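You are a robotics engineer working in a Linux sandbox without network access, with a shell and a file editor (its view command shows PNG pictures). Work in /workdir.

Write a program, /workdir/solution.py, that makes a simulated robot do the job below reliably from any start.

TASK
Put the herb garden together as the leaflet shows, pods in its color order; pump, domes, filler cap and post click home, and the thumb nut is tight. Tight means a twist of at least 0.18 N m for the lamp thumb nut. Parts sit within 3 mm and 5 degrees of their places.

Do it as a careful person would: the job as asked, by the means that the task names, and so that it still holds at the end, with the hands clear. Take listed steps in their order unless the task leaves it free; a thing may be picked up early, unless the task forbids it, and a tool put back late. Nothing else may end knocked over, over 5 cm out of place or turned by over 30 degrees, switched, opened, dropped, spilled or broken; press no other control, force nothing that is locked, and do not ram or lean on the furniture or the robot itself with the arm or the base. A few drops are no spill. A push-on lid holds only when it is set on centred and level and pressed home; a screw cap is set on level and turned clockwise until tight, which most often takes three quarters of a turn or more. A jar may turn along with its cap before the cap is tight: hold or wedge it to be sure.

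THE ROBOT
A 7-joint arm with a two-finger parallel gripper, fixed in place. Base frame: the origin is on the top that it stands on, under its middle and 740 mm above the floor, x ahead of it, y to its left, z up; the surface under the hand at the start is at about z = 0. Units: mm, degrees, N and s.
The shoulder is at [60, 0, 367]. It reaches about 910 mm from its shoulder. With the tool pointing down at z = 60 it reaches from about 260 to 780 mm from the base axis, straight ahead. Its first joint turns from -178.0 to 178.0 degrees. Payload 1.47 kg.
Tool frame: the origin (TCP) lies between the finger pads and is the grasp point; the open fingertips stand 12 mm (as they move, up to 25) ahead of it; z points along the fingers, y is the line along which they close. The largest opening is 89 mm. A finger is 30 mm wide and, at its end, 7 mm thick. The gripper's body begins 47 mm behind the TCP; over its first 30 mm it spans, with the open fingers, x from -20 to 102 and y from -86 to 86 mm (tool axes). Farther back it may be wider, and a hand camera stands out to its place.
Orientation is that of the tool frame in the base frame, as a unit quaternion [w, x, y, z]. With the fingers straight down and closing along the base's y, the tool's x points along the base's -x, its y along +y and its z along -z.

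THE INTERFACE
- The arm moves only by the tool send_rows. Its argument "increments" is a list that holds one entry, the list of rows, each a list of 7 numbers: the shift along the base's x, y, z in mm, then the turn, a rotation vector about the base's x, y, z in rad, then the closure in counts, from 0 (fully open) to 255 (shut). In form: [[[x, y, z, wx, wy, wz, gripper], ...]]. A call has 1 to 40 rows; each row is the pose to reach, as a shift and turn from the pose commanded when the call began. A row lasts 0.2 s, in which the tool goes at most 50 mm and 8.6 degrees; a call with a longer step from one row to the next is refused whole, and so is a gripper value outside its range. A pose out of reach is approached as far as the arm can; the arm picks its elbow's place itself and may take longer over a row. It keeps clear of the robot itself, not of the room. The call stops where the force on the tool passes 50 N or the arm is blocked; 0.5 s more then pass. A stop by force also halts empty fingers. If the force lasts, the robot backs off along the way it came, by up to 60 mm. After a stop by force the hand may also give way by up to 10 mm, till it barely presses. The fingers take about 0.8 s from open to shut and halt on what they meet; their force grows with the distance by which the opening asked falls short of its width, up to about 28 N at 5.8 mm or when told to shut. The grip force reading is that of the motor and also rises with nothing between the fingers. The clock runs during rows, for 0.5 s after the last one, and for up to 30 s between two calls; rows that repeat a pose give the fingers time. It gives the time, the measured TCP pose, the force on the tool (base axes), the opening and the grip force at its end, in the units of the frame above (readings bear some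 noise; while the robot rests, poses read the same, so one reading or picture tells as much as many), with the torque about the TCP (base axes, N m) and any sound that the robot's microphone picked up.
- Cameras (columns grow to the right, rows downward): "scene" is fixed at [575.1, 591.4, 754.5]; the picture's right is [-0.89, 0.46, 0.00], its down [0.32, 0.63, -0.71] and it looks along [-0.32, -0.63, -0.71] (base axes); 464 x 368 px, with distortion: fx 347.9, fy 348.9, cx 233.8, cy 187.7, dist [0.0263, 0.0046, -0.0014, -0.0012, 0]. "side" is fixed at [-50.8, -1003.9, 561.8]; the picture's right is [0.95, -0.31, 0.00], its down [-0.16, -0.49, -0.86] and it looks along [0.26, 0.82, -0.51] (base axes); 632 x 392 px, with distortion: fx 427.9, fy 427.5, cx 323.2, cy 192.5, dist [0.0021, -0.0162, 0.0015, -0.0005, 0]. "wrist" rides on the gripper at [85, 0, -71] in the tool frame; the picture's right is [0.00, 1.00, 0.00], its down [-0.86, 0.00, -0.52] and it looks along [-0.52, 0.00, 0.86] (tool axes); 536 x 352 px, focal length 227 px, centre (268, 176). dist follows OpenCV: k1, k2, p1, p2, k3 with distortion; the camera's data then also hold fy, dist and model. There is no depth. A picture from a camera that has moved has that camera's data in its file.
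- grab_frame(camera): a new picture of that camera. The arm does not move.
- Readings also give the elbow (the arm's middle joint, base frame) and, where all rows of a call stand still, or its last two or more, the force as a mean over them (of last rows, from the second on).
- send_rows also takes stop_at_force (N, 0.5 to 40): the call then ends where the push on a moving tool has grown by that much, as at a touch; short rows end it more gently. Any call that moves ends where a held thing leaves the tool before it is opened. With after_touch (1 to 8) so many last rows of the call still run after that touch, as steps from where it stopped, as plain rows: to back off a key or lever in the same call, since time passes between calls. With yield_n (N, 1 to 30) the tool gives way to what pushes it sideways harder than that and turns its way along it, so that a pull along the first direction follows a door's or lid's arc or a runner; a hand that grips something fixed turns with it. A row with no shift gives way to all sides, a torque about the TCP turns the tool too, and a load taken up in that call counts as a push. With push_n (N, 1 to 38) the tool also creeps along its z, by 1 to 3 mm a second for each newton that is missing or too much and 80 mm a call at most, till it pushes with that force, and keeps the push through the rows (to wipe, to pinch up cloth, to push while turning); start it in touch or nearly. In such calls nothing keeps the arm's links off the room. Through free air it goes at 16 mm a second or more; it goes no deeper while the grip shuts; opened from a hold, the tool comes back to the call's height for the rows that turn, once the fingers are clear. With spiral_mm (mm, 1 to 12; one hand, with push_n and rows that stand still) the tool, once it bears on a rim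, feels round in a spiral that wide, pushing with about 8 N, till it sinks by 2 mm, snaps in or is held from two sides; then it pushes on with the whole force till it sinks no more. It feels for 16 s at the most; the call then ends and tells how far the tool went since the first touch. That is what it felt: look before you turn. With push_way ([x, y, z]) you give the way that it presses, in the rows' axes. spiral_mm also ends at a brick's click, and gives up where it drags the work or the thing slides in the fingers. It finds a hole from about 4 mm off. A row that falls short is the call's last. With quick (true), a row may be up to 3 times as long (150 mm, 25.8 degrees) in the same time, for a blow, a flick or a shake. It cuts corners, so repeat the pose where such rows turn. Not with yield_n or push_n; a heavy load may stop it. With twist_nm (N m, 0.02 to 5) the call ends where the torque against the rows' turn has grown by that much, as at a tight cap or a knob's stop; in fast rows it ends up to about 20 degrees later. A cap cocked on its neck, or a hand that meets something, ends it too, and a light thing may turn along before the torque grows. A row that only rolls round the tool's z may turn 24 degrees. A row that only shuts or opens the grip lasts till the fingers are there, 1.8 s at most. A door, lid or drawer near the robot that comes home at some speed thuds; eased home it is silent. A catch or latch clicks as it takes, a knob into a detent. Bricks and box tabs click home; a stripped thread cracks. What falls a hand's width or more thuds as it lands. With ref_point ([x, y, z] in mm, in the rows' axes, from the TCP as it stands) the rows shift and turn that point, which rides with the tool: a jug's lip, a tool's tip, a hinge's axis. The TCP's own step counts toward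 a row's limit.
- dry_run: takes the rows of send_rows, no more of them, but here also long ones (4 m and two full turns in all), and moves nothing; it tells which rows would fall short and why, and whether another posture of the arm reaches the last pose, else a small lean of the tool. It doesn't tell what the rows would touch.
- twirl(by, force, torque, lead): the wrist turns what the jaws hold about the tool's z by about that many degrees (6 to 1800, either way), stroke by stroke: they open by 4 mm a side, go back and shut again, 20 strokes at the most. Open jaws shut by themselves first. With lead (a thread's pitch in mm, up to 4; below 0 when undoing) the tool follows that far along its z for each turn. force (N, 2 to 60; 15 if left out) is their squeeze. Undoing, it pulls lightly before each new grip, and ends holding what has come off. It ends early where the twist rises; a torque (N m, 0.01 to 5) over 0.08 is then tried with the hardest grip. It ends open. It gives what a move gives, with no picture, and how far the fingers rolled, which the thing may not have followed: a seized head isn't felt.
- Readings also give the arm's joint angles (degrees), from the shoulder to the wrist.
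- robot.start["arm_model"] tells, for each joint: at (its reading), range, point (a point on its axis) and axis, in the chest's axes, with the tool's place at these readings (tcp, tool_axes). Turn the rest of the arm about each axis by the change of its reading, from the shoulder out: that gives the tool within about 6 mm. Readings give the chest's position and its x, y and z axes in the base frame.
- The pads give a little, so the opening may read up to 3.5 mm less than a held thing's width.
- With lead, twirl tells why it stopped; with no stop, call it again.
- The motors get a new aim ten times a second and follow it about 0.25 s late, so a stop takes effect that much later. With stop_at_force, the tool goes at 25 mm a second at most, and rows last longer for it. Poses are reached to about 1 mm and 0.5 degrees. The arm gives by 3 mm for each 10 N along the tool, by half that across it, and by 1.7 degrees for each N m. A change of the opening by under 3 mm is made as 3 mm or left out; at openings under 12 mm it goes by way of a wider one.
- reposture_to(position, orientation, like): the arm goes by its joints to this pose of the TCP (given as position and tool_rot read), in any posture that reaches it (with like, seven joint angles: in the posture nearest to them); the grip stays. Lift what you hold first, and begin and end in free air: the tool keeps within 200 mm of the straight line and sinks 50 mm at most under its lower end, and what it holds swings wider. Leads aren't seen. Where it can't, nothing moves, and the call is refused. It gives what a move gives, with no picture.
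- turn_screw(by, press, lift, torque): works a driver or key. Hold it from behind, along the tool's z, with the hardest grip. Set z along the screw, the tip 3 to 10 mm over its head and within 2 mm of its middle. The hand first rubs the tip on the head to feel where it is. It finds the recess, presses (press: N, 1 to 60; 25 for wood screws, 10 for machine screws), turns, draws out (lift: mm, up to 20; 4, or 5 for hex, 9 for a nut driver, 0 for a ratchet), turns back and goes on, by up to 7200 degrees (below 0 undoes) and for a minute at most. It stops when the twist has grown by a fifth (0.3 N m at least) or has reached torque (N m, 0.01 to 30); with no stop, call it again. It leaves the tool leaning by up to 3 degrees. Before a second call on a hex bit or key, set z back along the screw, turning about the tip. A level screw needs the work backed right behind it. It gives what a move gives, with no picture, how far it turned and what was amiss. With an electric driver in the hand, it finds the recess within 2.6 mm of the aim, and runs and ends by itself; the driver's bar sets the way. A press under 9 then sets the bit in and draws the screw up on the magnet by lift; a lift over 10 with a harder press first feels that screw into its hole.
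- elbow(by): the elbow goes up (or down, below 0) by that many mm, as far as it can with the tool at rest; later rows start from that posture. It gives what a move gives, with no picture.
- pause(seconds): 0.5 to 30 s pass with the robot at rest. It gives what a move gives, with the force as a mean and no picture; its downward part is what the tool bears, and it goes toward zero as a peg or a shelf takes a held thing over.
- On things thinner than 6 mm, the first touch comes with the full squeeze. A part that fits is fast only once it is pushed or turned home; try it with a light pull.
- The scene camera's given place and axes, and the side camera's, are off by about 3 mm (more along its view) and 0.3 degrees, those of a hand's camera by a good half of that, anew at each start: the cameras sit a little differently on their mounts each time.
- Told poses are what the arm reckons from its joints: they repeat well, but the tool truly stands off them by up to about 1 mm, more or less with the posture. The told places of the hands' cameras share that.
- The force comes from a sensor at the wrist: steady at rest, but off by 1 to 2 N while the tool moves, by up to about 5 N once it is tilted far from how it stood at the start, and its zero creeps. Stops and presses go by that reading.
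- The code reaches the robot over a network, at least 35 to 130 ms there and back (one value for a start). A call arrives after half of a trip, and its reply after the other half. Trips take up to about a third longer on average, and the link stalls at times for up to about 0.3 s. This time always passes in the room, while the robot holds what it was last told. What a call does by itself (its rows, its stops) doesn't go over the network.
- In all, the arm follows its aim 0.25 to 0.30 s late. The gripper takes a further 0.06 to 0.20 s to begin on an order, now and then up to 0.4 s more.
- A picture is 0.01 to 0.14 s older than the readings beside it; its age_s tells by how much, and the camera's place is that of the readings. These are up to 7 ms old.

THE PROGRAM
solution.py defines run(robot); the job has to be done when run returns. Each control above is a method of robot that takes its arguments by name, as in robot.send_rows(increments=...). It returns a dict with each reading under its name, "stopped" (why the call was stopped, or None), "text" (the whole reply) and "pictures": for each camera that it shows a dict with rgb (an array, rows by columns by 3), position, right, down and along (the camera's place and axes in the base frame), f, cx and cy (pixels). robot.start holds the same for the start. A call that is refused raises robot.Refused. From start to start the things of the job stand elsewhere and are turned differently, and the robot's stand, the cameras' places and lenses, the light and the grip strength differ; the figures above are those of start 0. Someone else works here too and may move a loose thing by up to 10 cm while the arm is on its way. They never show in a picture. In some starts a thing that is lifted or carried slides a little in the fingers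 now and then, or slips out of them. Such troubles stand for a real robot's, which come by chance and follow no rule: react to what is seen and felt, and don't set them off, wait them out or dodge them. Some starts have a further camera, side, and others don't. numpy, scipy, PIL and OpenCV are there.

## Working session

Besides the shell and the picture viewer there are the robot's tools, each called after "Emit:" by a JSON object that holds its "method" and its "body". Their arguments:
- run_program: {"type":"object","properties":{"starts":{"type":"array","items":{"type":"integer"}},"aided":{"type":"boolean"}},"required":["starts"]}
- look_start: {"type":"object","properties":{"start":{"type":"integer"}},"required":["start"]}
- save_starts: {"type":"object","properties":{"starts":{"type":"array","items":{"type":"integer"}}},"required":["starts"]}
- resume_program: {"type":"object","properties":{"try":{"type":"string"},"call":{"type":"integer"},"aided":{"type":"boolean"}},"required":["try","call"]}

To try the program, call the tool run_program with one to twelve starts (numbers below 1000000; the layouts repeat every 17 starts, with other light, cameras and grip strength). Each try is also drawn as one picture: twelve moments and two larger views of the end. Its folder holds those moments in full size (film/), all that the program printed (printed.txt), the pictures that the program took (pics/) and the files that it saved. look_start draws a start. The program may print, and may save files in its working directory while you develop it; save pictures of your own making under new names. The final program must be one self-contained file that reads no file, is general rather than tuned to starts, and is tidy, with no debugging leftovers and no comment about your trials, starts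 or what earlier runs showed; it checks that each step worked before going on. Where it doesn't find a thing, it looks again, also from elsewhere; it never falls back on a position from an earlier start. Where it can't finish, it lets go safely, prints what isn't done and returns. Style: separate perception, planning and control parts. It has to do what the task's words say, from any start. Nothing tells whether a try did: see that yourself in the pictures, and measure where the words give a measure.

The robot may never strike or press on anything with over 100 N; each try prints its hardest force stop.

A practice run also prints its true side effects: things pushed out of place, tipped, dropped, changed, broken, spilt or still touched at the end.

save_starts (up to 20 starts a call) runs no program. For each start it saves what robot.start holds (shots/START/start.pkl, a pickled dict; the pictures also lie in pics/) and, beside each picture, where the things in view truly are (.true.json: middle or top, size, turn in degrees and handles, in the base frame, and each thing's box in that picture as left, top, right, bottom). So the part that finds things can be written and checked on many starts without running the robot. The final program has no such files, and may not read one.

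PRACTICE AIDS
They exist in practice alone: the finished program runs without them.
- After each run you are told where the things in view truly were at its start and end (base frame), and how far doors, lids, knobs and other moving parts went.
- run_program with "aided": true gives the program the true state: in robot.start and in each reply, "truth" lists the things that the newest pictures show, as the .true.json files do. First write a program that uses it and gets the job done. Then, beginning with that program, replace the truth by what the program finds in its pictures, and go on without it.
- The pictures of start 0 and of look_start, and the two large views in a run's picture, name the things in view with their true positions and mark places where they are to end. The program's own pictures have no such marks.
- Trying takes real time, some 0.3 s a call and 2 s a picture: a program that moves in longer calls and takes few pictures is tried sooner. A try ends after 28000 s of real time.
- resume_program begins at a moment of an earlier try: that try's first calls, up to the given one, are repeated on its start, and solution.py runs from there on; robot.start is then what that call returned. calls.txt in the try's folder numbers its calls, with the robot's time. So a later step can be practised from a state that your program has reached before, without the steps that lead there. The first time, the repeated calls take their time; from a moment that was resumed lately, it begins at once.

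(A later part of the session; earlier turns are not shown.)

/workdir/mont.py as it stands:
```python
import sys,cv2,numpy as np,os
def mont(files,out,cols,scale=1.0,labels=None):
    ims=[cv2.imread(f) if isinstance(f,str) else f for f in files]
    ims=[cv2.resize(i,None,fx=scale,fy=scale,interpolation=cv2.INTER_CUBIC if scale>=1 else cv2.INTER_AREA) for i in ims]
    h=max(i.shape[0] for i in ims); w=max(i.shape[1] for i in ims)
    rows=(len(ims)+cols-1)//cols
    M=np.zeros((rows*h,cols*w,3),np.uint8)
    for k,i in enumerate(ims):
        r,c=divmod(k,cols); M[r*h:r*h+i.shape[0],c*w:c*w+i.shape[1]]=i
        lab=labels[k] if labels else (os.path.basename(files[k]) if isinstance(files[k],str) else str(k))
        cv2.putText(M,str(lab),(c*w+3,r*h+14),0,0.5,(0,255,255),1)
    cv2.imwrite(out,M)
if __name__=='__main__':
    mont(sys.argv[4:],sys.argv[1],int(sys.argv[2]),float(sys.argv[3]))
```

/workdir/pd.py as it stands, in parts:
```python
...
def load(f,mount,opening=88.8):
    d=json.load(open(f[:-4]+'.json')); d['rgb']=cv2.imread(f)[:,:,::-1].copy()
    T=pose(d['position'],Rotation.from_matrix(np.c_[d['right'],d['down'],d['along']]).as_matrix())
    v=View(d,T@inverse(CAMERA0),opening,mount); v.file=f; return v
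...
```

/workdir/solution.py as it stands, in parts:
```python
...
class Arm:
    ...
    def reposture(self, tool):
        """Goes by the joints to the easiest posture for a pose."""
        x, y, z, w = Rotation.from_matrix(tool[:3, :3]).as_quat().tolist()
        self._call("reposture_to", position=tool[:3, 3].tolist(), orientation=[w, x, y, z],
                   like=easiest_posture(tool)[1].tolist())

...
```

Emit:
{"method": "run_program", "body": {"starts": [17,18,20,21,22,25,26,27,32]}}

```text
start 17: the program ran to its end; ended at 38 s after 27 calls; force stops 1, the hardest at 50 N; side effects: none; picture: runs/018_start17/film.png
truly, at the start (base frame, mm): herb garden tank middle [250.0, -92.0, 44.0], turned -84.0 degrees; planting deck middle [315.0, 165.0, 18.0], turned 0.0 degrees; grow basket middle [-5.0, -373.0, 29.0], turned -31.0 degrees; basil seed pod middle [396.0, -467.0, 32.0], turned 131.0 degrees; grow basket middle [165.0, -299.0, 29.0], turned -177.0 degrees; chive seed pod middle [558.0, -347.0, 32.0], turned -111.0 degrees; grow basket middle [129.0, -492.0, 29.0], turned -76.0 degrees; dill seed pod middle [62.0, -473.0, 32.0], turned 69.0 degrees; grow basket middle [222.0, -417.0, 29.0], turned 53.0 degrees; thyme seed pod middle [137.0, -605.0, 32.0], turned 112.0 degrees; water gauge middle [397.0, -383.0, 57.0], turned -94.0 degrees; grow lamp middle [438.0, -95.0, 12.0], turned -95.0 degrees; water pump middle [101.0, -229.0, 20.0], turned -152.0 degrees; grow dome middle [203.0, 290.0, 19.0], turned -69.0 degrees; grow dome middle [314.0, 334.0, 19.0], turned -168.0 degrees; grow dome middle [435.0, 313.0, 19.0], turned 102.0 degrees
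truly, at the end (base frame, mm): herb garden tank middle [250.0, -92.0, 44.0], turned -84.0 degrees; planting deck middle [315.0, 165.0, 18.0], turned 0.0 degrees; grow basket middle [-5.0, -373.0, 29.0], turned -31.0 degrees; basil seed pod middle [396.0, -467.0, 32.0], turned 131.0 degrees; grow basket middle [165.0, -299.0, 29.0], turned -177.0 degrees; chive seed pod middle [558.0, -347.0, 32.0], turned -111.0 degrees; grow basket middle [129.0, -492.0, 29.0], turned -76.0 degrees; dill seed pod middle [62.0, -473.0, 32.0], turned 69.0 degrees; grow basket middle [222.0, -417.0, 29.0], turned 53.0 degrees; thyme seed pod middle [137.0, -605.0, 32.0], turned 112.0 degrees; water gauge middle [397.0, -383.0, 57.0], turned -94.0 degrees; grow lamp middle [438.0, -95.0, 12.0], turned -95.0 degrees; water pump middle [101.0, -229.0, 20.0], turned -152.0 degrees; grow dome middle [203.0, 290.0, 19.0], turned -69.0 degrees; grow dome middle [314.0, 334.0, 19.0], turned -168.0 degrees; grow dome middle [435.0, 313.0, 19.0], turned 102.0 degrees
12 1

start 18: the program ran to its end; ended at 41 s after 31 calls; force stops 0; side effects: none; picture: runs/018_start18/film.png
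truly, at the start (base frame, mm): herb garden tank middle [413.0, -7.0, 44.0], turned -44.0 degrees; planting deck middle [256.0, 214.0, 18.0], turned 50.0 degrees; grow basket middle [494.0, -366.0, 29.0], turned -99.0 degrees; basil seed pod middle [853.0, -187.0, 32.0], turned 165.0 degrees; grow basket middle [282.0, -138.0, 29.0], turned -11.0 degrees; chive seed pod middle [422.0, -195.0, 32.0], turned 116.0 degrees; grow basket middle [605.0, -246.0, 29.0], turned -54.0 degrees; dill seed pod middle [805.0, -253.0, 32.0], turned -149.0 degrees; grow basket middle [750.0, -436.0, 29.0], turned 48.0 degrees; thyme seed pod middle [779.0, 3.0, 32.0], turned -132.0 degrees; water gauge middle [721.0, -157.0, 57.0], turned -50.0 degrees; grow lamp middle [535.0, 97.0, 12.0], turned -45.0 degrees; water pump middle [641.0, -388.0, 20.0], turned 134.0 degrees; grow dome middle [103.0, 401.0, 19.0], turned 59.0 degrees; grow dome middle [93.0, 258.0, 19.0], turned 173.0 degrees; grow dome middle [153.0, 320.0, 19.0], turned -41.0 degrees
truly, at the end (base frame, mm): herb garden tank middle [413.0, -7.0, 44.0], turned -44.0 degrees; planting deck middle [256.0, 214.0, 18.0], turned 50.0 degrees; grow basket middle [494.0, -366.0, 29.0], turned -99.0 degrees; basil seed pod middle [853.0, -187.0, 32.0], turned 165.0 degrees; grow basket middle [282.0, -138.0, 29.0], turned -11.0 degrees; chive seed pod middle [422.0, -195.0, 32.0], turned 116.0 degrees; grow basket middle [605.0, -246.0, 29.0], turned -54.0 degrees; dill seed pod middle [805.0, -253.0, 32.0], turned -149.0 degrees; grow basket middle [750.0, -436.0, 29.0], turned 48.0 degrees; thyme seed pod middle [779.0, 3.0, 32.0], turned -132.0 degrees; water gauge middle [721.0, -157.0, 57.0], turned -50.0 degrees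; grow lamp middle [535.0, 97.0, 12.0], turned -45.0 degrees; water pump middle [641.0, -388.0, 20.0], turned 134.0 degrees; grow dome middle [103.0, 401.0, 19.0], turned 59.0 degrees; grow dome middle [93.0, 258.0, 19.0], turned 173.0 degrees; grow dome middle [153.0, 320.0, 19.0], turned -41.0 degrees
14 0

start 20: the program ran to its end; ended at 42 s after 31 calls; force stops 0; side effects: none; picture: runs/018_start20/film.png
truly, at the start (base frame, mm): herb garden tank middle [332.0, 56.0, 44.0], turned -37.0 degrees; planting deck middle [188.0, 275.0, 18.0], turned 45.0 degrees; grow basket middle [581.0, -232.0, 29.0], turned 34.0 degrees; basil seed pod middle [698.0, -325.0, 32.0], turned -178.0 degrees; grow basket middle [696.0, 4.0, 29.0], turned 169.0 degrees; chive seed pod middle [402.0, -298.0, 32.0], turned 78.0 degrees; grow basket middle [261.0, -330.0, 29.0], turned 53.0 degrees; dill seed pod middle [467.0, -267.0, 32.0], turned 151.0 degrees; grow basket middle [753.0, -158.0, 29.0], turned 14.0 degrees; thyme seed pod middle [801.0, -13.0, 32.0], turned 168.0 degrees; water gauge middle [644.0, -64.0, 57.0], turned -42.0 degrees; grow lamp middle [464.0, 167.0, 12.0], turned -45.0 degrees; water pump middle [552.0, -450.0, 20.0], turned -135.0 degrees; grow dome middle [-20.0, 339.0, 19.0], turned 173.0 degrees; grow dome middle [115.0, 505.0, 19.0], turned 85.0 degrees; grow dome middle [65.0, 378.0, 19.0], turned 180.0 degrees
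truly, at the end (base frame, mm): herb garden tank middle [332.0, 56.0, 44.0], turned -37.0 degrees; planting deck middle [188.0, 275.0, 18.0], turned 45.0 degrees; grow basket middle [581.0, -232.0, 29.0], turned 34.0 degrees; basil seed pod middle [698.0, -325.0, 32.0], turned -178.0 degrees; grow basket middle [696.0, 4.0, 29.0], turned 169.0 degrees; chive seed pod middle [402.0, -298.0, 32.0], turned 78.0 degrees; grow basket middle [261.0, -330.0, 29.0], turned 53.0 degrees; dill seed pod middle [467.0, -267.0, 32.0], turned 151.0 degrees; grow basket middle [753.0, -158.0, 29.0], turned 14.0 degrees; thyme seed pod middle [801.0, -13.0, 32.0], turned 168.0 degrees; water gauge middle [644.0, -64.0, 57.0], turned -42.0 degrees; grow lamp middle [464.0, 167.0, 12.0], turned -45.0 degrees; water pump middle [552.0, -450.0, 20.0], turned -135.0 degrees; grow dome middle [115.0, 505.0, 19.0], turned 85.0 degrees; grow dome middle [65.0, 378.0, 19.0], turned 180.0 degrees; grow dome middle [342.0, 517.0, 19.0], turned 130.0 degrees
14 0

start 21: the program ran to its end; ended at 41 s after 28 calls; force stops 0; side effects: none; picture: runs/018_start21/film.png
truly, at the start (base frame, mm): herb garden tank middle [281.0, -114.0, 44.0], turned -88.0 degrees; planting deck middle [294.0, 159.0, 18.0], turned 3.0 degrees; grow basket middle [214.0, -333.0, 29.0], turned 58.0 degrees; basil seed pod middle [449.0, -270.0, 32.0], turned 34.0 degrees; grow basket middle [28.0, -324.0, 29.0], turned 169.0 degrees; chive seed pod middle [177.0, -511.0, 32.0], turned 105.0 degrees; grow basket middle [224.0, -437.0, 29.0], turned -83.0 degrees; dill seed pod middle [98.0, -556.0, 32.0], turned -90.0 degrees; grow basket middle [352.0, -660.0, 29.0], turned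 106.0 degrees; thyme seed pod middle [90.0, -168.0, 32.0], turned 133.0 degrees; water gauge middle [406.0, -418.0, 57.0], turned -94.0 degrees; grow lamp middle [443.0, -98.0, 12.0], turned -90.0 degrees; water pump middle [495.0, -582.0, 20.0], turned 138.0 degrees; grow dome middle [559.0, 229.0, 19.0], turned -129.0 degrees; grow dome middle [354.0, 302.0, 19.0], turned 93.0 degrees; filler cap middle [110.0, -245.0, 12.0], turned 165.0 degrees
truly, at the end (base frame, mm): herb garden tank middle [281.0, -114.0, 44.0], turned -88.0 degrees; planting deck middle [294.0, 159.0, 18.0], turned 3.0 degrees; grow basket middle [214.0, -333.0, 29.0], turned 58.0 degrees; basil seed pod middle [449.0, -270.0, 32.0], turned 34.0 degrees; grow basket middle [28.0, -324.0, 29.0], turned 169.0 degrees; chive seed pod middle [177.0, -511.0, 32.0], turned 105.0 degrees; grow basket middle [224.0, -437.0, 29.0], turned -83.0 degrees; dill seed pod middle [98.0, -556.0, 32.0], turned -90.0 degrees; grow basket middle [352.0, -660.0, 29.0], turned 106.0 degrees; thyme seed pod middle [90.0, -168.0, 32.0], turned 133.0 degrees; water gauge middle [406.0, -418.0, 57.0], turned -94.0 degrees; grow lamp middle [443.0, -98.0, 12.0], turned -90.0 degrees; water pump middle [495.0, -582.0, 20.0], turned 138.0 degrees; grow dome middle [559.0, 229.0, 19.0], turned -129.0 degrees; grow dome middle [354.0, 302.0, 19.0], turned 93.0 degrees; filler cap middle [110.0, -245.0, 12.0], turned 165.0 degrees
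13 0

start 22: the program ran to its end; ended at 46 s after 30 calls; force stops 0; side effects: none; picture: runs/018_start22/film.png
truly, at the start (base frame, mm): herb garden tank middle [390.0, -10.0, 44.0], turned -53.0 degrees; planting deck middle [247.0, 198.0, 18.0], turned 45.0 degrees; grow basket middle [577.0, -480.0, 29.0], turned -89.0 degrees; basil seed pod middle [688.0, -387.0, 32.0], turned -153.0 degrees; grow basket middle [544.0, -322.0, 29.0], turned 144.0 degrees; chive seed pod middle [848.0, -75.0, 32.0], turned 7.0 degrees; grow basket middle [481.0, -377.0, 29.0], turned 79.0 degrees; dill seed pod middle [579.0, -238.0, 32.0], turned 128.0 degrees; grow basket middle [825.0, -186.0, 29.0], turned 96.0 degrees; thyme seed pod middle [387.0, -247.0, 32.0], turned 11.0 degrees; water gauge middle [727.0, -146.0, 57.0], turned -59.0 degrees; grow lamp middle [536.0, 89.0, 12.0], turned -45.0 degrees; water pump middle [284.0, -172.0, 20.0], turned 100.0 degrees; grow dome middle [80.0, 248.0, 19.0], turned -67.0 degrees; grow dome middle [86.0, 367.0, 19.0], turned 81.0 degrees; grow dome middle [169.0, 306.0, 19.0], turned -56.0 degrees
truly, at the end (base frame, mm): herb garden tank middle [390.0, -10.0, 44.0], turned -53.0 degrees; planting deck middle [247.0, 198.0, 18.0], turned 45.0 degrees; grow basket middle [577.0, -480.0, 29.0], turned -89.0 degrees; basil seed pod middle [688.0, -387.0, 32.0], turned -153.0 degrees; grow basket middle [544.0, -322.0, 29.0], turned 144.0 degrees; chive seed pod middle [848.0, -75.0, 32.0], turned 7.0 degrees; grow basket middle [481.0, -377.0, 29.0], turned 79.0 degrees; dill seed pod middle [579.0, -238.0, 32.0], turned 128.0 degrees; grow basket middle [825.0, -186.0, 29.0], turned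 96.0 degrees; thyme seed pod middle [387.0, -247.0, 32.0], turned 11.0 degrees; water gauge middle [727.0, -146.0, 57.0], turned -59.0 degrees; grow lamp middle [536.0, 89.0, 12.0], turned -45.0 degrees; water pump middle [284.0, -172.0, 20.0], turned 100.0 degrees; grow dome middle [80.0, 248.0, 19.0], turned -67.0 degrees; grow dome middle [86.0, 367.0, 19.0], turned 81.0 degrees; grow dome middle [169.0, 306.0, 19.0], turned -56.0 degrees
13 1

start 25: the program ran to its end; ended at 38 s after 27 calls; force stops 0; side effects: none; picture: runs/018_start25/film.png
truly, at the start (base frame, mm): herb garden tank middle [265.0, -230.0, 44.0], turned -96.0 degrees; planting deck middle [280.0, 41.0, 18.0], turned 0.0 degrees; grow basket middle [39.0, -564.0, 29.0], turned -96.0 degrees; basil seed pod middle [305.0, -720.0, 32.0], turned -167.0 degrees; grow basket middle [214.0, -597.0, 29.0], turned 121.0 degrees; chive seed pod middle [325.0, -470.0, 37.0], turned -90.0 degrees; grow basket middle [202.0, -481.0, 29.0], turned 11.0 degrees; dill seed pod middle [207.0, -784.0, 32.0], turned -170.0 degrees; grow basket middle [420.0, -722.0, 29.0], turned -141.0 degrees; thyme seed pod middle [430.0, -632.0, 32.0], turned -16.0 degrees; water gauge middle [406.0, -560.0, 57.0], turned -99.0 degrees; grow lamp middle [446.0, -260.0, 12.0], turned -90.0 degrees; water pump middle [121.0, -464.0, 20.0], turned -175.0 degrees; grow dome middle [431.0, 253.0, 19.0], turned -91.0 degrees; grow dome middle [500.0, 88.0, 19.0], turned 84.0 degrees; grow dome middle [494.0, 178.0, 19.0], turned 115.0 degrees
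truly, at the end (base frame, mm): herb garden tank middle [265.0, -230.0, 44.0], turned -96.0 degrees; planting deck middle [280.0, 41.0, 18.0], turned 0.0 degrees; grow basket middle [39.0, -564.0, 29.0], turned -96.0 degrees; basil seed pod middle [305.0, -720.0, 32.0], turned -167.0 degrees; grow basket middle [214.0, -597.0, 29.0], turned 121.0 degrees; chive seed pod middle [325.0, -470.0, 37.0], turned -90.0 degrees; grow basket middle [202.0, -481.0, 29.0], turned 11.0 degrees; dill seed pod middle [207.0, -784.0, 32.0], turned -170.0 degrees; grow basket middle [420.0, -722.0, 29.0], turned -141.0 degrees; thyme seed pod middle [430.0, -632.0, 32.0], turned -16.0 degrees; water gauge middle [406.0, -560.0, 57.0], turned -99.0 degrees; grow lamp middle [446.0, -260.0, 12.0], turned -90.0 degrees; water pump middle [121.0, -464.0, 20.0], turned -175.0 degrees; grow dome middle [431.0, 253.0, 19.0], turned -91.0 degrees; grow dome middle [500.0, 88.0, 19.0], turned 84.0 degrees; grow dome middle [494.0, 178.0, 19.0], turned 115.0 degrees
12 0

start 26: the program ran to its end; ended at 37 s after 27 calls; force stops 0; side effects: none; picture: runs/018_start26/film.png
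truly, at the start (base frame, mm): herb garden tank middle [48.0, -289.0, 44.0], turned 4.0 degrees; planting deck middle [302.0, -2.0, 18.0], turned -5.0 degrees; grow basket middle [5.0, -504.0, 29.0], turned -121.0 degrees; basil seed pod middle [170.0, -444.0, 32.0], turned -77.0 degrees; grow basket middle [126.0, -785.0, 29.0], turned 33.0 degrees; chive seed pod middle [396.0, -613.0, 32.0], turned 77.0 degrees; grow basket middle [318.0, -284.0, 29.0], turned -124.0 degrees; dill seed pod middle [276.0, -379.0, 32.0], turned 143.0 degrees; grow basket middle [148.0, -510.0, 29.0], turned -84.0 degrees; thyme seed pod middle [459.0, -621.0, 32.0], turned -5.0 degrees; water gauge middle [428.0, -517.0, 57.0], turned -96.0 degrees; grow lamp middle [442.0, -269.0, 12.0], turned -92.0 degrees; water pump middle [18.0, -620.0, 20.0], turned -67.0 degrees; grow dome middle [471.0, 167.0, 19.0], turned 56.0 degrees; grow dome middle [311.0, -179.0, 19.0], turned -29.0 degrees; grow dome middle [385.0, 121.0, 19.0], turned 93.0 degrees
truly, at the end (base frame, mm): herb garden tank middle [48.0, -289.0, 44.0], turned 4.0 degrees; planting deck middle [302.0, -2.0, 18.0], turned -5.0 degrees; grow basket middle [5.0, -504.0, 29.0], turned -121.0 degrees; basil seed pod middle [170.0, -444.0, 32.0], turned -77.0 degrees; grow basket middle [126.0, -785.0, 29.0], turned 33.0 degrees; chive seed pod middle [396.0, -613.0, 32.0], turned 77.0 degrees; grow basket middle [318.0, -284.0, 29.0], turned -124.0 degrees; dill seed pod middle [276.0, -379.0, 32.0], turned 143.0 degrees; grow basket middle [148.0, -510.0, 29.0], turned -84.0 degrees; thyme seed pod middle [459.0, -621.0, 32.0], turned -5.0 degrees; water gauge middle [428.0, -517.0, 57.0], turned -96.0 degrees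; grow lamp middle [442.0, -269.0, 12.0], turned -92.0 degrees; water pump middle [18.0, -620.0, 20.0], turned -67.0 degrees; grow dome middle [471.0, 167.0, 19.0], turned 56.0 degrees; grow dome middle [311.0, -179.0, 19.0], turned -29.0 degrees; grow dome middle [385.0, 121.0, 19.0], turned 93.0 degrees
12 0

start 27: the program ran to its end; ended at 41 s after 27 calls; force stops 0; side effects: none; picture: runs/018_start27/film.png
truly, at the start (base frame, mm): herb garden tank middle [182.0, -276.0, 44.0], turned 8.0 degrees; planting deck middle [302.0, 8.0, 18.0], turned 2.0 degrees; grow basket middle [191.0, -455.0, 29.0], turned 7.0 degrees; basil seed pod middle [251.0, -662.0, 32.0], turned 103.0 degrees; grow basket middle [544.0, -528.0, 29.0], turned 30.0 degrees; chive seed pod middle [192.0, -689.0, 32.0], turned 130.0 degrees; grow basket middle [186.0, -590.0, 29.0], turned 6.0 degrees; dill seed pod middle [381.0, -745.0, 32.0], turned -32.0 degrees; grow basket middle [-16.0, -572.0, 29.0], turned 151.0 degrees; thyme seed pod middle [255.0, -499.0, 32.0], turned 27.0 degrees; water gauge middle [412.0, -519.0, 57.0], turned -79.0 degrees; grow lamp middle [427.0, -259.0, 12.0], turned -94.0 degrees; water pump middle [101.0, -492.0, 20.0], turned 81.0 degrees; grow dome middle [232.0, 214.0, 19.0], turned -45.0 degrees; grow dome middle [195.0, -124.0, 19.0], turned 100.0 degrees; grow dome middle [322.0, 143.0, 19.0], turned 29.0 degrees
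truly, at the end (base frame, mm): herb garden tank middle [182.0, -276.0, 44.0], turned 8.0 degrees; planting deck middle [302.0, 8.0, 18.0], turned 2.0 degrees; grow basket middle [191.0, -455.0, 29.0], turned 7.0 degrees; basil seed pod middle [251.0, -662.0, 32.0], turned 103.0 degrees; grow basket middle [544.0, -528.0, 29.0], turned 30.0 degrees; chive seed pod middle [192.0, -689.0, 32.0], turned 130.0 degrees; grow basket middle [186.0, -590.0, 29.0], turned 6.0 degrees; dill seed pod middle [381.0, -745.0, 32.0], turned -32.0 degrees; grow basket middle [-16.0, -572.0, 29.0], turned 151.0 degrees; thyme seed pod middle [255.0, -499.0, 32.0], turned 27.0 degrees; water gauge middle [412.0, -519.0, 57.0], turned -79.0 degrees; grow lamp middle [427.0, -259.0, 12.0], turned -94.0 degrees; water pump middle [101.0, -492.0, 20.0], turned 81.0 degrees; grow dome middle [232.0, 214.0, 19.0], turned -45.0 degrees; grow dome middle [195.0, -124.0, 19.0], turned 100.0 degrees; grow dome middle [322.0, 143.0, 19.0], turned 29.0 degrees
12 0

start 32: the program ran to its end; ended at 41 s after 28 calls; force stops 0; side effects: none; picture: runs/018_start32/film.png
truly, at the start (base frame, mm): herb garden tank middle [275.0, -200.0, 44.0], turned -89.0 degrees; planting deck middle [291.0, 66.0, 18.0], turned -3.0 degrees; grow basket middle [-16.0, -477.0, 29.0], turned -136.0 degrees; basil seed pod middle [369.0, -744.0, 32.0], turned 90.0 degrees; grow basket middle [535.0, -590.0, 29.0], turned -140.0 degrees; chive seed pod middle [278.0, -723.0, 32.0], turned 170.0 degrees; grow basket middle [-30.0, -285.0, 29.0], turned -12.0 degrees; dill seed pod middle [449.0, -602.0, 32.0], turned -163.0 degrees; grow basket middle [109.0, -550.0, 29.0],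 turned -139.0 degrees; thyme seed pod middle [237.0, -458.0, 32.0], turned -127.0 degrees; water gauge middle [408.0, -518.0, 57.0], turned -82.0 degrees; grow lamp middle [444.0, -196.0, 12.0], turned -88.0 degrees; water pump middle [183.0, -526.0, 20.0], turned 82.0 degrees; grow dome middle [337.0, 289.0, 19.0], turned -38.0 degrees; grow dome middle [357.0, 203.0, 19.0], turned -155.0 degrees; grow dome middle [425.0, 317.0, 19.0], turned 81.0 degrees
truly, at the end (base frame, mm): herb garden tank middle [275.0, -200.0, 44.0], turned -89.0 degrees; planting deck middle [291.0, 66.0, 18.0], turned -3.0 degrees; grow basket middle [-16.0, -477.0, 29.0], turned -136.0 degrees; basil seed pod middle [369.0, -744.0, 32.0], turned 90.0 degrees; grow basket middle [535.0, -590.0, 29.0], turned -140.0 degrees; chive seed pod middle [278.0, -723.0, 32.0], turned 170.0 degrees; grow basket middle [-30.0, -285.0, 29.0], turned -12.0 degrees; dill seed pod middle [449.0, -602.0, 32.0], turned -163.0 degrees; grow basket middle [109.0, -550.0, 29.0], turned -139.0 degrees; thyme seed pod middle [237.0, -458.0, 32.0], turned -127.0 degrees; water gauge middle [408.0, -518.0, 57.0], turned -82.0 degrees; grow lamp middle [444.0, -196.0, 12.0], turned -88.0 degrees; water pump middle [183.0, -526.0, 20.0], turned 82.0 degrees; grow dome middle [337.0, 289.0, 19.0], turned -38.0 degrees; grow dome middle [357.0, 203.0, 19.0], turned -155.0 degrees; grow dome middle [425.0, 317.0, 19.0], turned 81.0 degrees
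13 0
```

```bash
cd /workdir && cat runs/018_start17/log.txt | cut -c1-250; echo; cat runs/018_start22/log.txt | cut -c1-200; echo; grep -n "" runs/018_start17/calls.txt | tail -12 | cut -c1-220
```

```text
True [ 2. -0. -1.  0. -1.  0.  1.] None
True [-10.  -0.   9.   0.   2.  -1.  -1.] None
True [-22.  -0.  20.   0.   3.  -1.  -3.] None
True [-33.  -1.  31.   0.   5.  -2.  -4.] None
True [-49.  -4.  45.   1.   8.  -3.  -8.] None
True [-62.  -6.  57.   1.  12.  -3. -11.] None
True [-73. -11.  65.   1.  17.  -4. -15.] None
True [-78. -15.  69.   1.  22.  -4. -19.] None
True [-50.  -4.  46.   1.   8.  -3.  -7.] None
True [-15.   1.  22.   1. -11.  -3.   6.] None
False [41. -3. 12.  5. -6. -5.  2.] stopped in row 13: the force on the tool passed its limit at 50 N (the readings are from after the stop); the commanded pose is now the measured one
True [  9.   1. -13.  -1.   7.   3.  -4.] None
True [ 15.   2. -22.  -0.  11.   3.  -6.] None

True [-1.  0.  0. -0.  0. -0. -0.] None
True [ 9. -1. -8.  0. -1.  0.  1.] None
True [ 25.  -1. -23.  -0.  -4.   2.   3.] None
True [ 38.  -3. -35.  -1.  -6.   3.   5.] None
True [ 52.  -6. -47.  -1. -10.   5.   9.] None
True [ 64. -12. -56.  -1. -15.   8.  13.] None
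True [ 73. -18. -61.  -2. -20.  13.  18.] None
True [ 78. -25. -63.  -3. -25.  17.  22.] None
True [ 82. -31. -64.  -4. -29.  22.  25.] None
True [ 136. -112.  -74.   -4.  -86.   22.   43.] None
True [ 136. -111.  -75.   -4.  -85.   21.   42.] None
True [ 136. -110.  -77.   -3.  -83.   19.   42.] None
True [ 135. -109.  -78.   -3.  -82.   18.   41.] None
False [109. -99. -89.  -1. -70.  10.  37.] None

16:16 14.4 s grab_frame
17:17 16.2 s send_rows
18:18 16.2 s grab_frame
19:19 18.9 s send_rows
20:20 18.9 s grab_frame
21:21 26.5 s send_rows
22:22 26.6 s grab_frame
23:23 29.8 s send_rows
24:24 35.4 s send_rows
25:25 35.5 s grab_frame
26:26 37.7 s send_rows
27:27 37.7 s grab_frame
```

View /workdir/runs/018_start17/film.png

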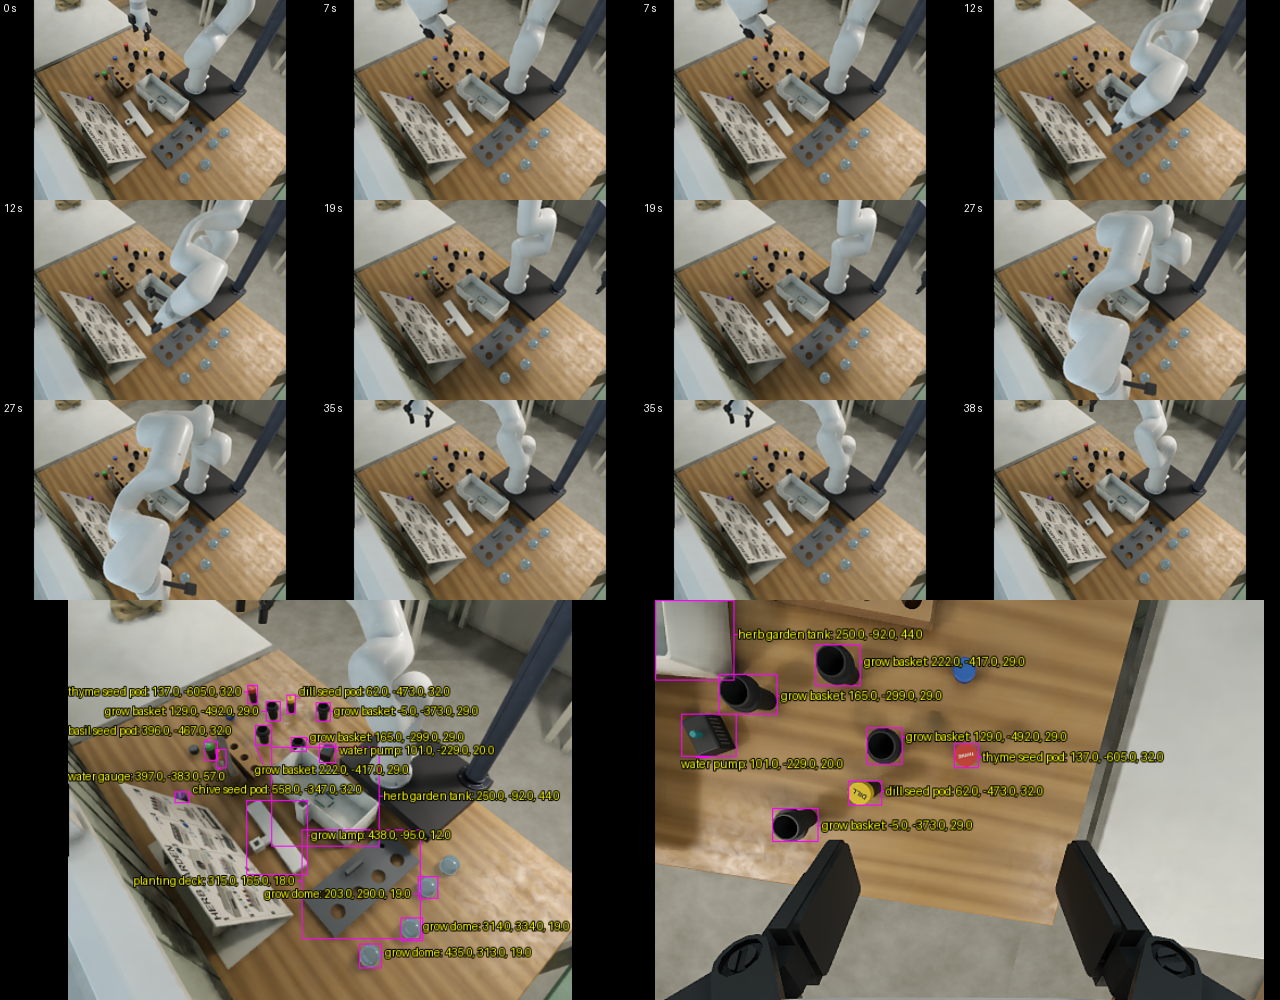

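```bash
cd /workdir
cat runs/008_start32/calls.txt | head -22 | tr '\n' ';'; echo; cat runs/008_start32/solution.py | tail -25; cat runs/012_start32/calls.txt | sed -n 1,60p | tr '\n' ';'
```

```text
1 1.4 s send_rows;2 3.1 s reposture_to;3 4.9 s reposture_to;4 5.0 s grab_frame;5 7.1 s reposture_to;6 7.1 s grab_frame;7 8.6 s reposture_to;8 8.6 s grab_frame;9 10.7 s reposture_to;10 10.8 s grab_frame;11 11.9 s reposture_to;12 12.0 s grab_frame;13 13.6 s reposture_to;14 13.7 s grab_frame;15 15.8 s reposture_to;16 15.9 s grab_frame;17 17.5 s reposture_to;18 17.6 s grab_frame;
exec(open('/workdir/ex2.py').read())
import json
def run(robot):
    a=A(robot)
    a.go(raised(a.T,400-a.T[2,3]))
    truth={}
    for az in (-100,-72,-46,-22,2,30,60,92):
        c=np.array([60+440*np.cos(np.radians(az)),440*np.sin(np.radians(az)),450])
        T=tool([0,0,0],az+90,-21); T[:3,3]=c-T[:3,:3]@[85,0,-71]
        if az==-100:
            a0=np.degrees(np.arctan2(a.T[1,3],a.T[0,3]-60)); m=(a0+az)/2
            a.rp(tool([60+420*np.cos(np.radians(m)),420*np.sin(np.radians(m)),400],m+60))
        a.rp(T); r=a.pic()
        for t in r['truth']: truth[t['name']+str(t['centre'])]=t
    json.dump(list(truth.values()),open('truth.json','w'))
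1 1.0 s send_rows;2 3.9 s reposture_to;3 5.3 s send_rows;4 5.4 s grab_frame;5 6.9 s send_rows;6 10.0 s reposture_to;7 11.4 s send_rows;8 11.5 s grab_frame;9 12.8 s send_rows;10 15.5 s reposture_to;11 17.3 s send_rows;12 17.3 s grab_frame;13 18.9 s send_rows;14 20.6 s send_rows;15 22.0 s send_rows;16 22.0 s grab_frame;17 23.2 s send_rows;18 25.2 s reposture_to;19 26.2 s send_rows;20 26.2 s grab_frame;21 27.6 s send_rows;22 27.7 s grab_frame;23 29.2 s send_rows;24 29.2 s grab_frame;25 31.8 s send_rows;26 34.5 s send_rows;27 34.6 s grab_frame;28 37.0 s send_rows;29 39.0 s send_rows;30 40.4 s send_rows;31 40.4 s grab_frame;32 41.8 s send_rows;33 43.6 s reposture_to;34 45.4 s send_rows;35 45.4 s grab_frame;36 46.8 s send_rows;37 48.2 s send_rows;38 49.6 s send_rows;39 49.6 s grab_frame;40 50.8 s send_rows;41 52.8 s reposture_to;42 53.7 s send_rows;43 53.8 s grab_frame;44 55.3 s send_rows;45 55.3 s grab_frame;46 57.9 s send_rows;47 59.5 s send_rows;48 61.1 s send_rows;49 61.1 s grab_frame;50 61.9 s send_rows;51 63.9 s reposture_to;52 64.7 s send_rows;53 65.9 s send_rows;54 68.2 s reposture_to;55 70.6 s send_rows;56 70.6 s grab_frame;57 72.0 s send_rows;58 73.7 s send_rows;59 75.1 s send_rows;60 75.2 s grab_frame;
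```

View /workdir/start0/pics/000_side.png

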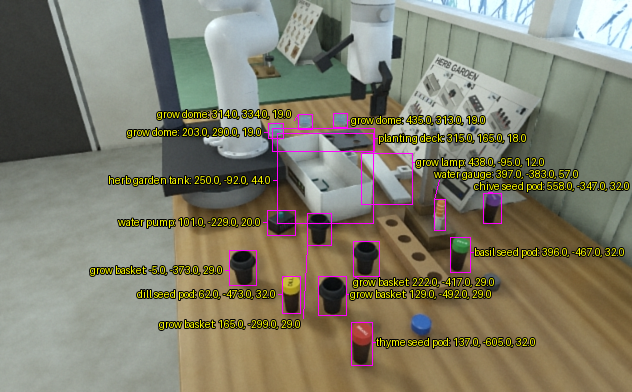

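```bash
cd /workdir && ls shots/0/pics && cat > t8.py <<'EOF'
import cv2,json,numpy as np
from mont import mont
a=cv2.imread('shots/0/pics/000_side.png')[0:130,400:632]; b=cv2.imread('shots/0/pics/000_scene.png')[180:368,0:120]
mont([a,b],'v/a.png',2,4.0)
EOF
python3 t8.py
```

```text
000_scene.json
000_scene.png
000_scene.true.json
000_side.json
000_side.png
000_side.true.json
000_wrist.json
000_wrist.png
000_wrist.true.json
```

View /workdir/v/a.png

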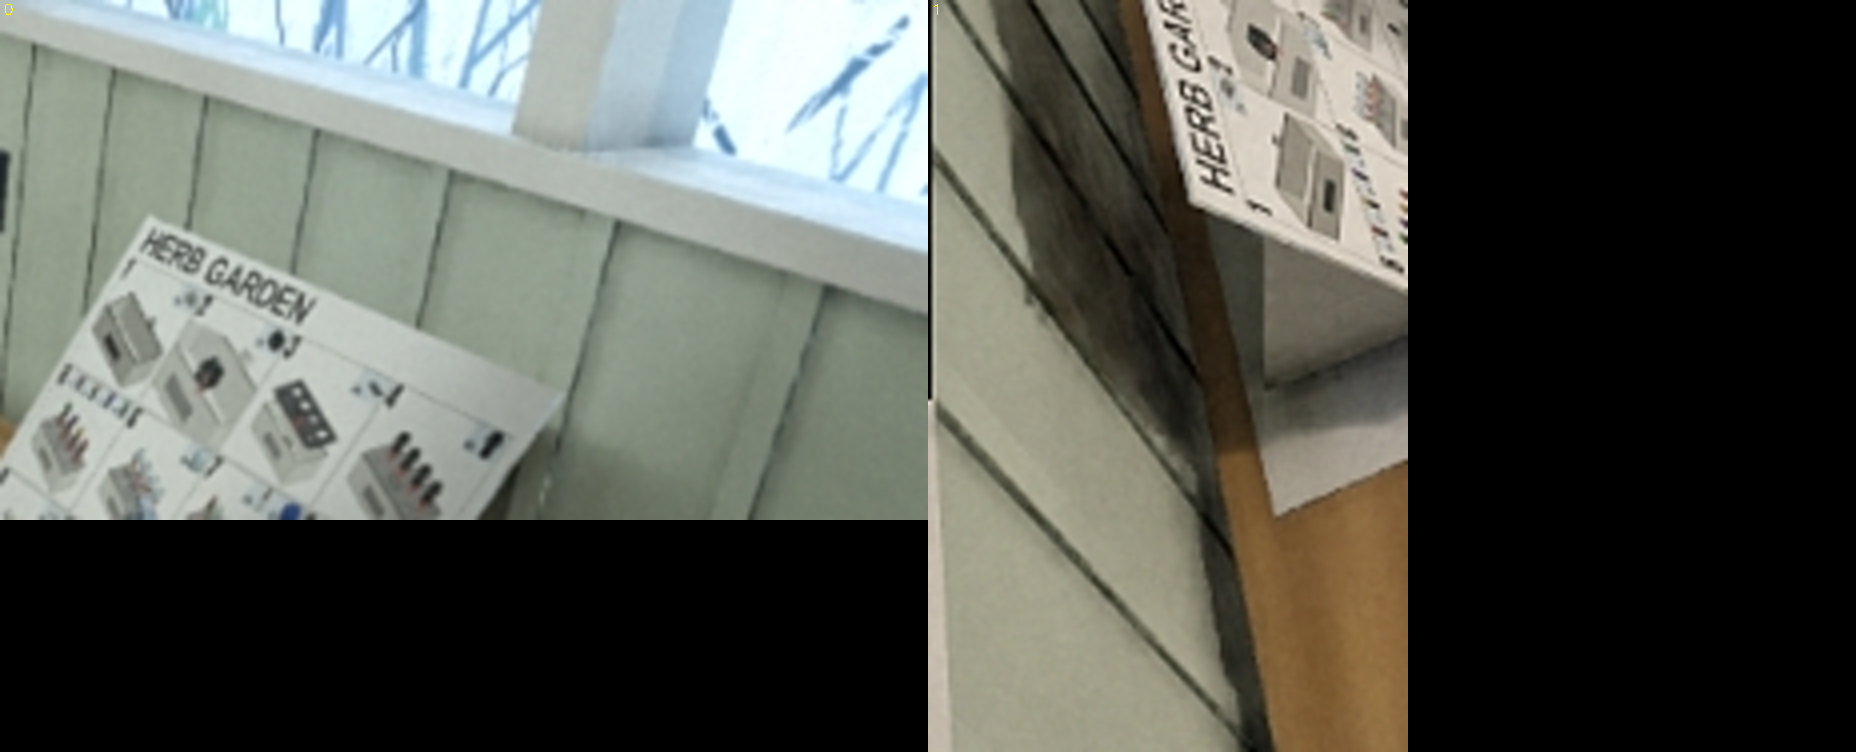

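```bash
cd /workdir && cat > t8.py <<'EOF'
import json,numpy as np
d=json.load(open('shots/0/pics/000_side.json')); R=np.c_[d['right'],d['down'],d['along']]; e=np.array(d['position'])
for name,px in (('lower',(632,78)),('upper',(632,64)),('lower',(500,36)),('upper',(500,27))):
    r=R@[(px[0]-d['cx'])/d['f'],(px[1]-d['cy'])/d['f'],1]
    print(name,[(e+r*(x-e[0])/r[0]).round() for x in (690,720,750)])
EOF
python3 t8.py
```

```text
lower [array([ 690., -461.,  349.]), array([ 720., -439.,  340.]), array([ 750., -417.,  332.])]
upper [array([ 690., -452.,  371.]), array([ 720., -429.,  363.]), array([ 750., -407.,  356.])]
lower [array([ 690., -101.,  354.]), array([720., -64., 345.]), array([750., -28., 337.])]
upper [array([690., -94., 373.]), array([720., -58., 366.]), array([750., -21., 358.])]
```

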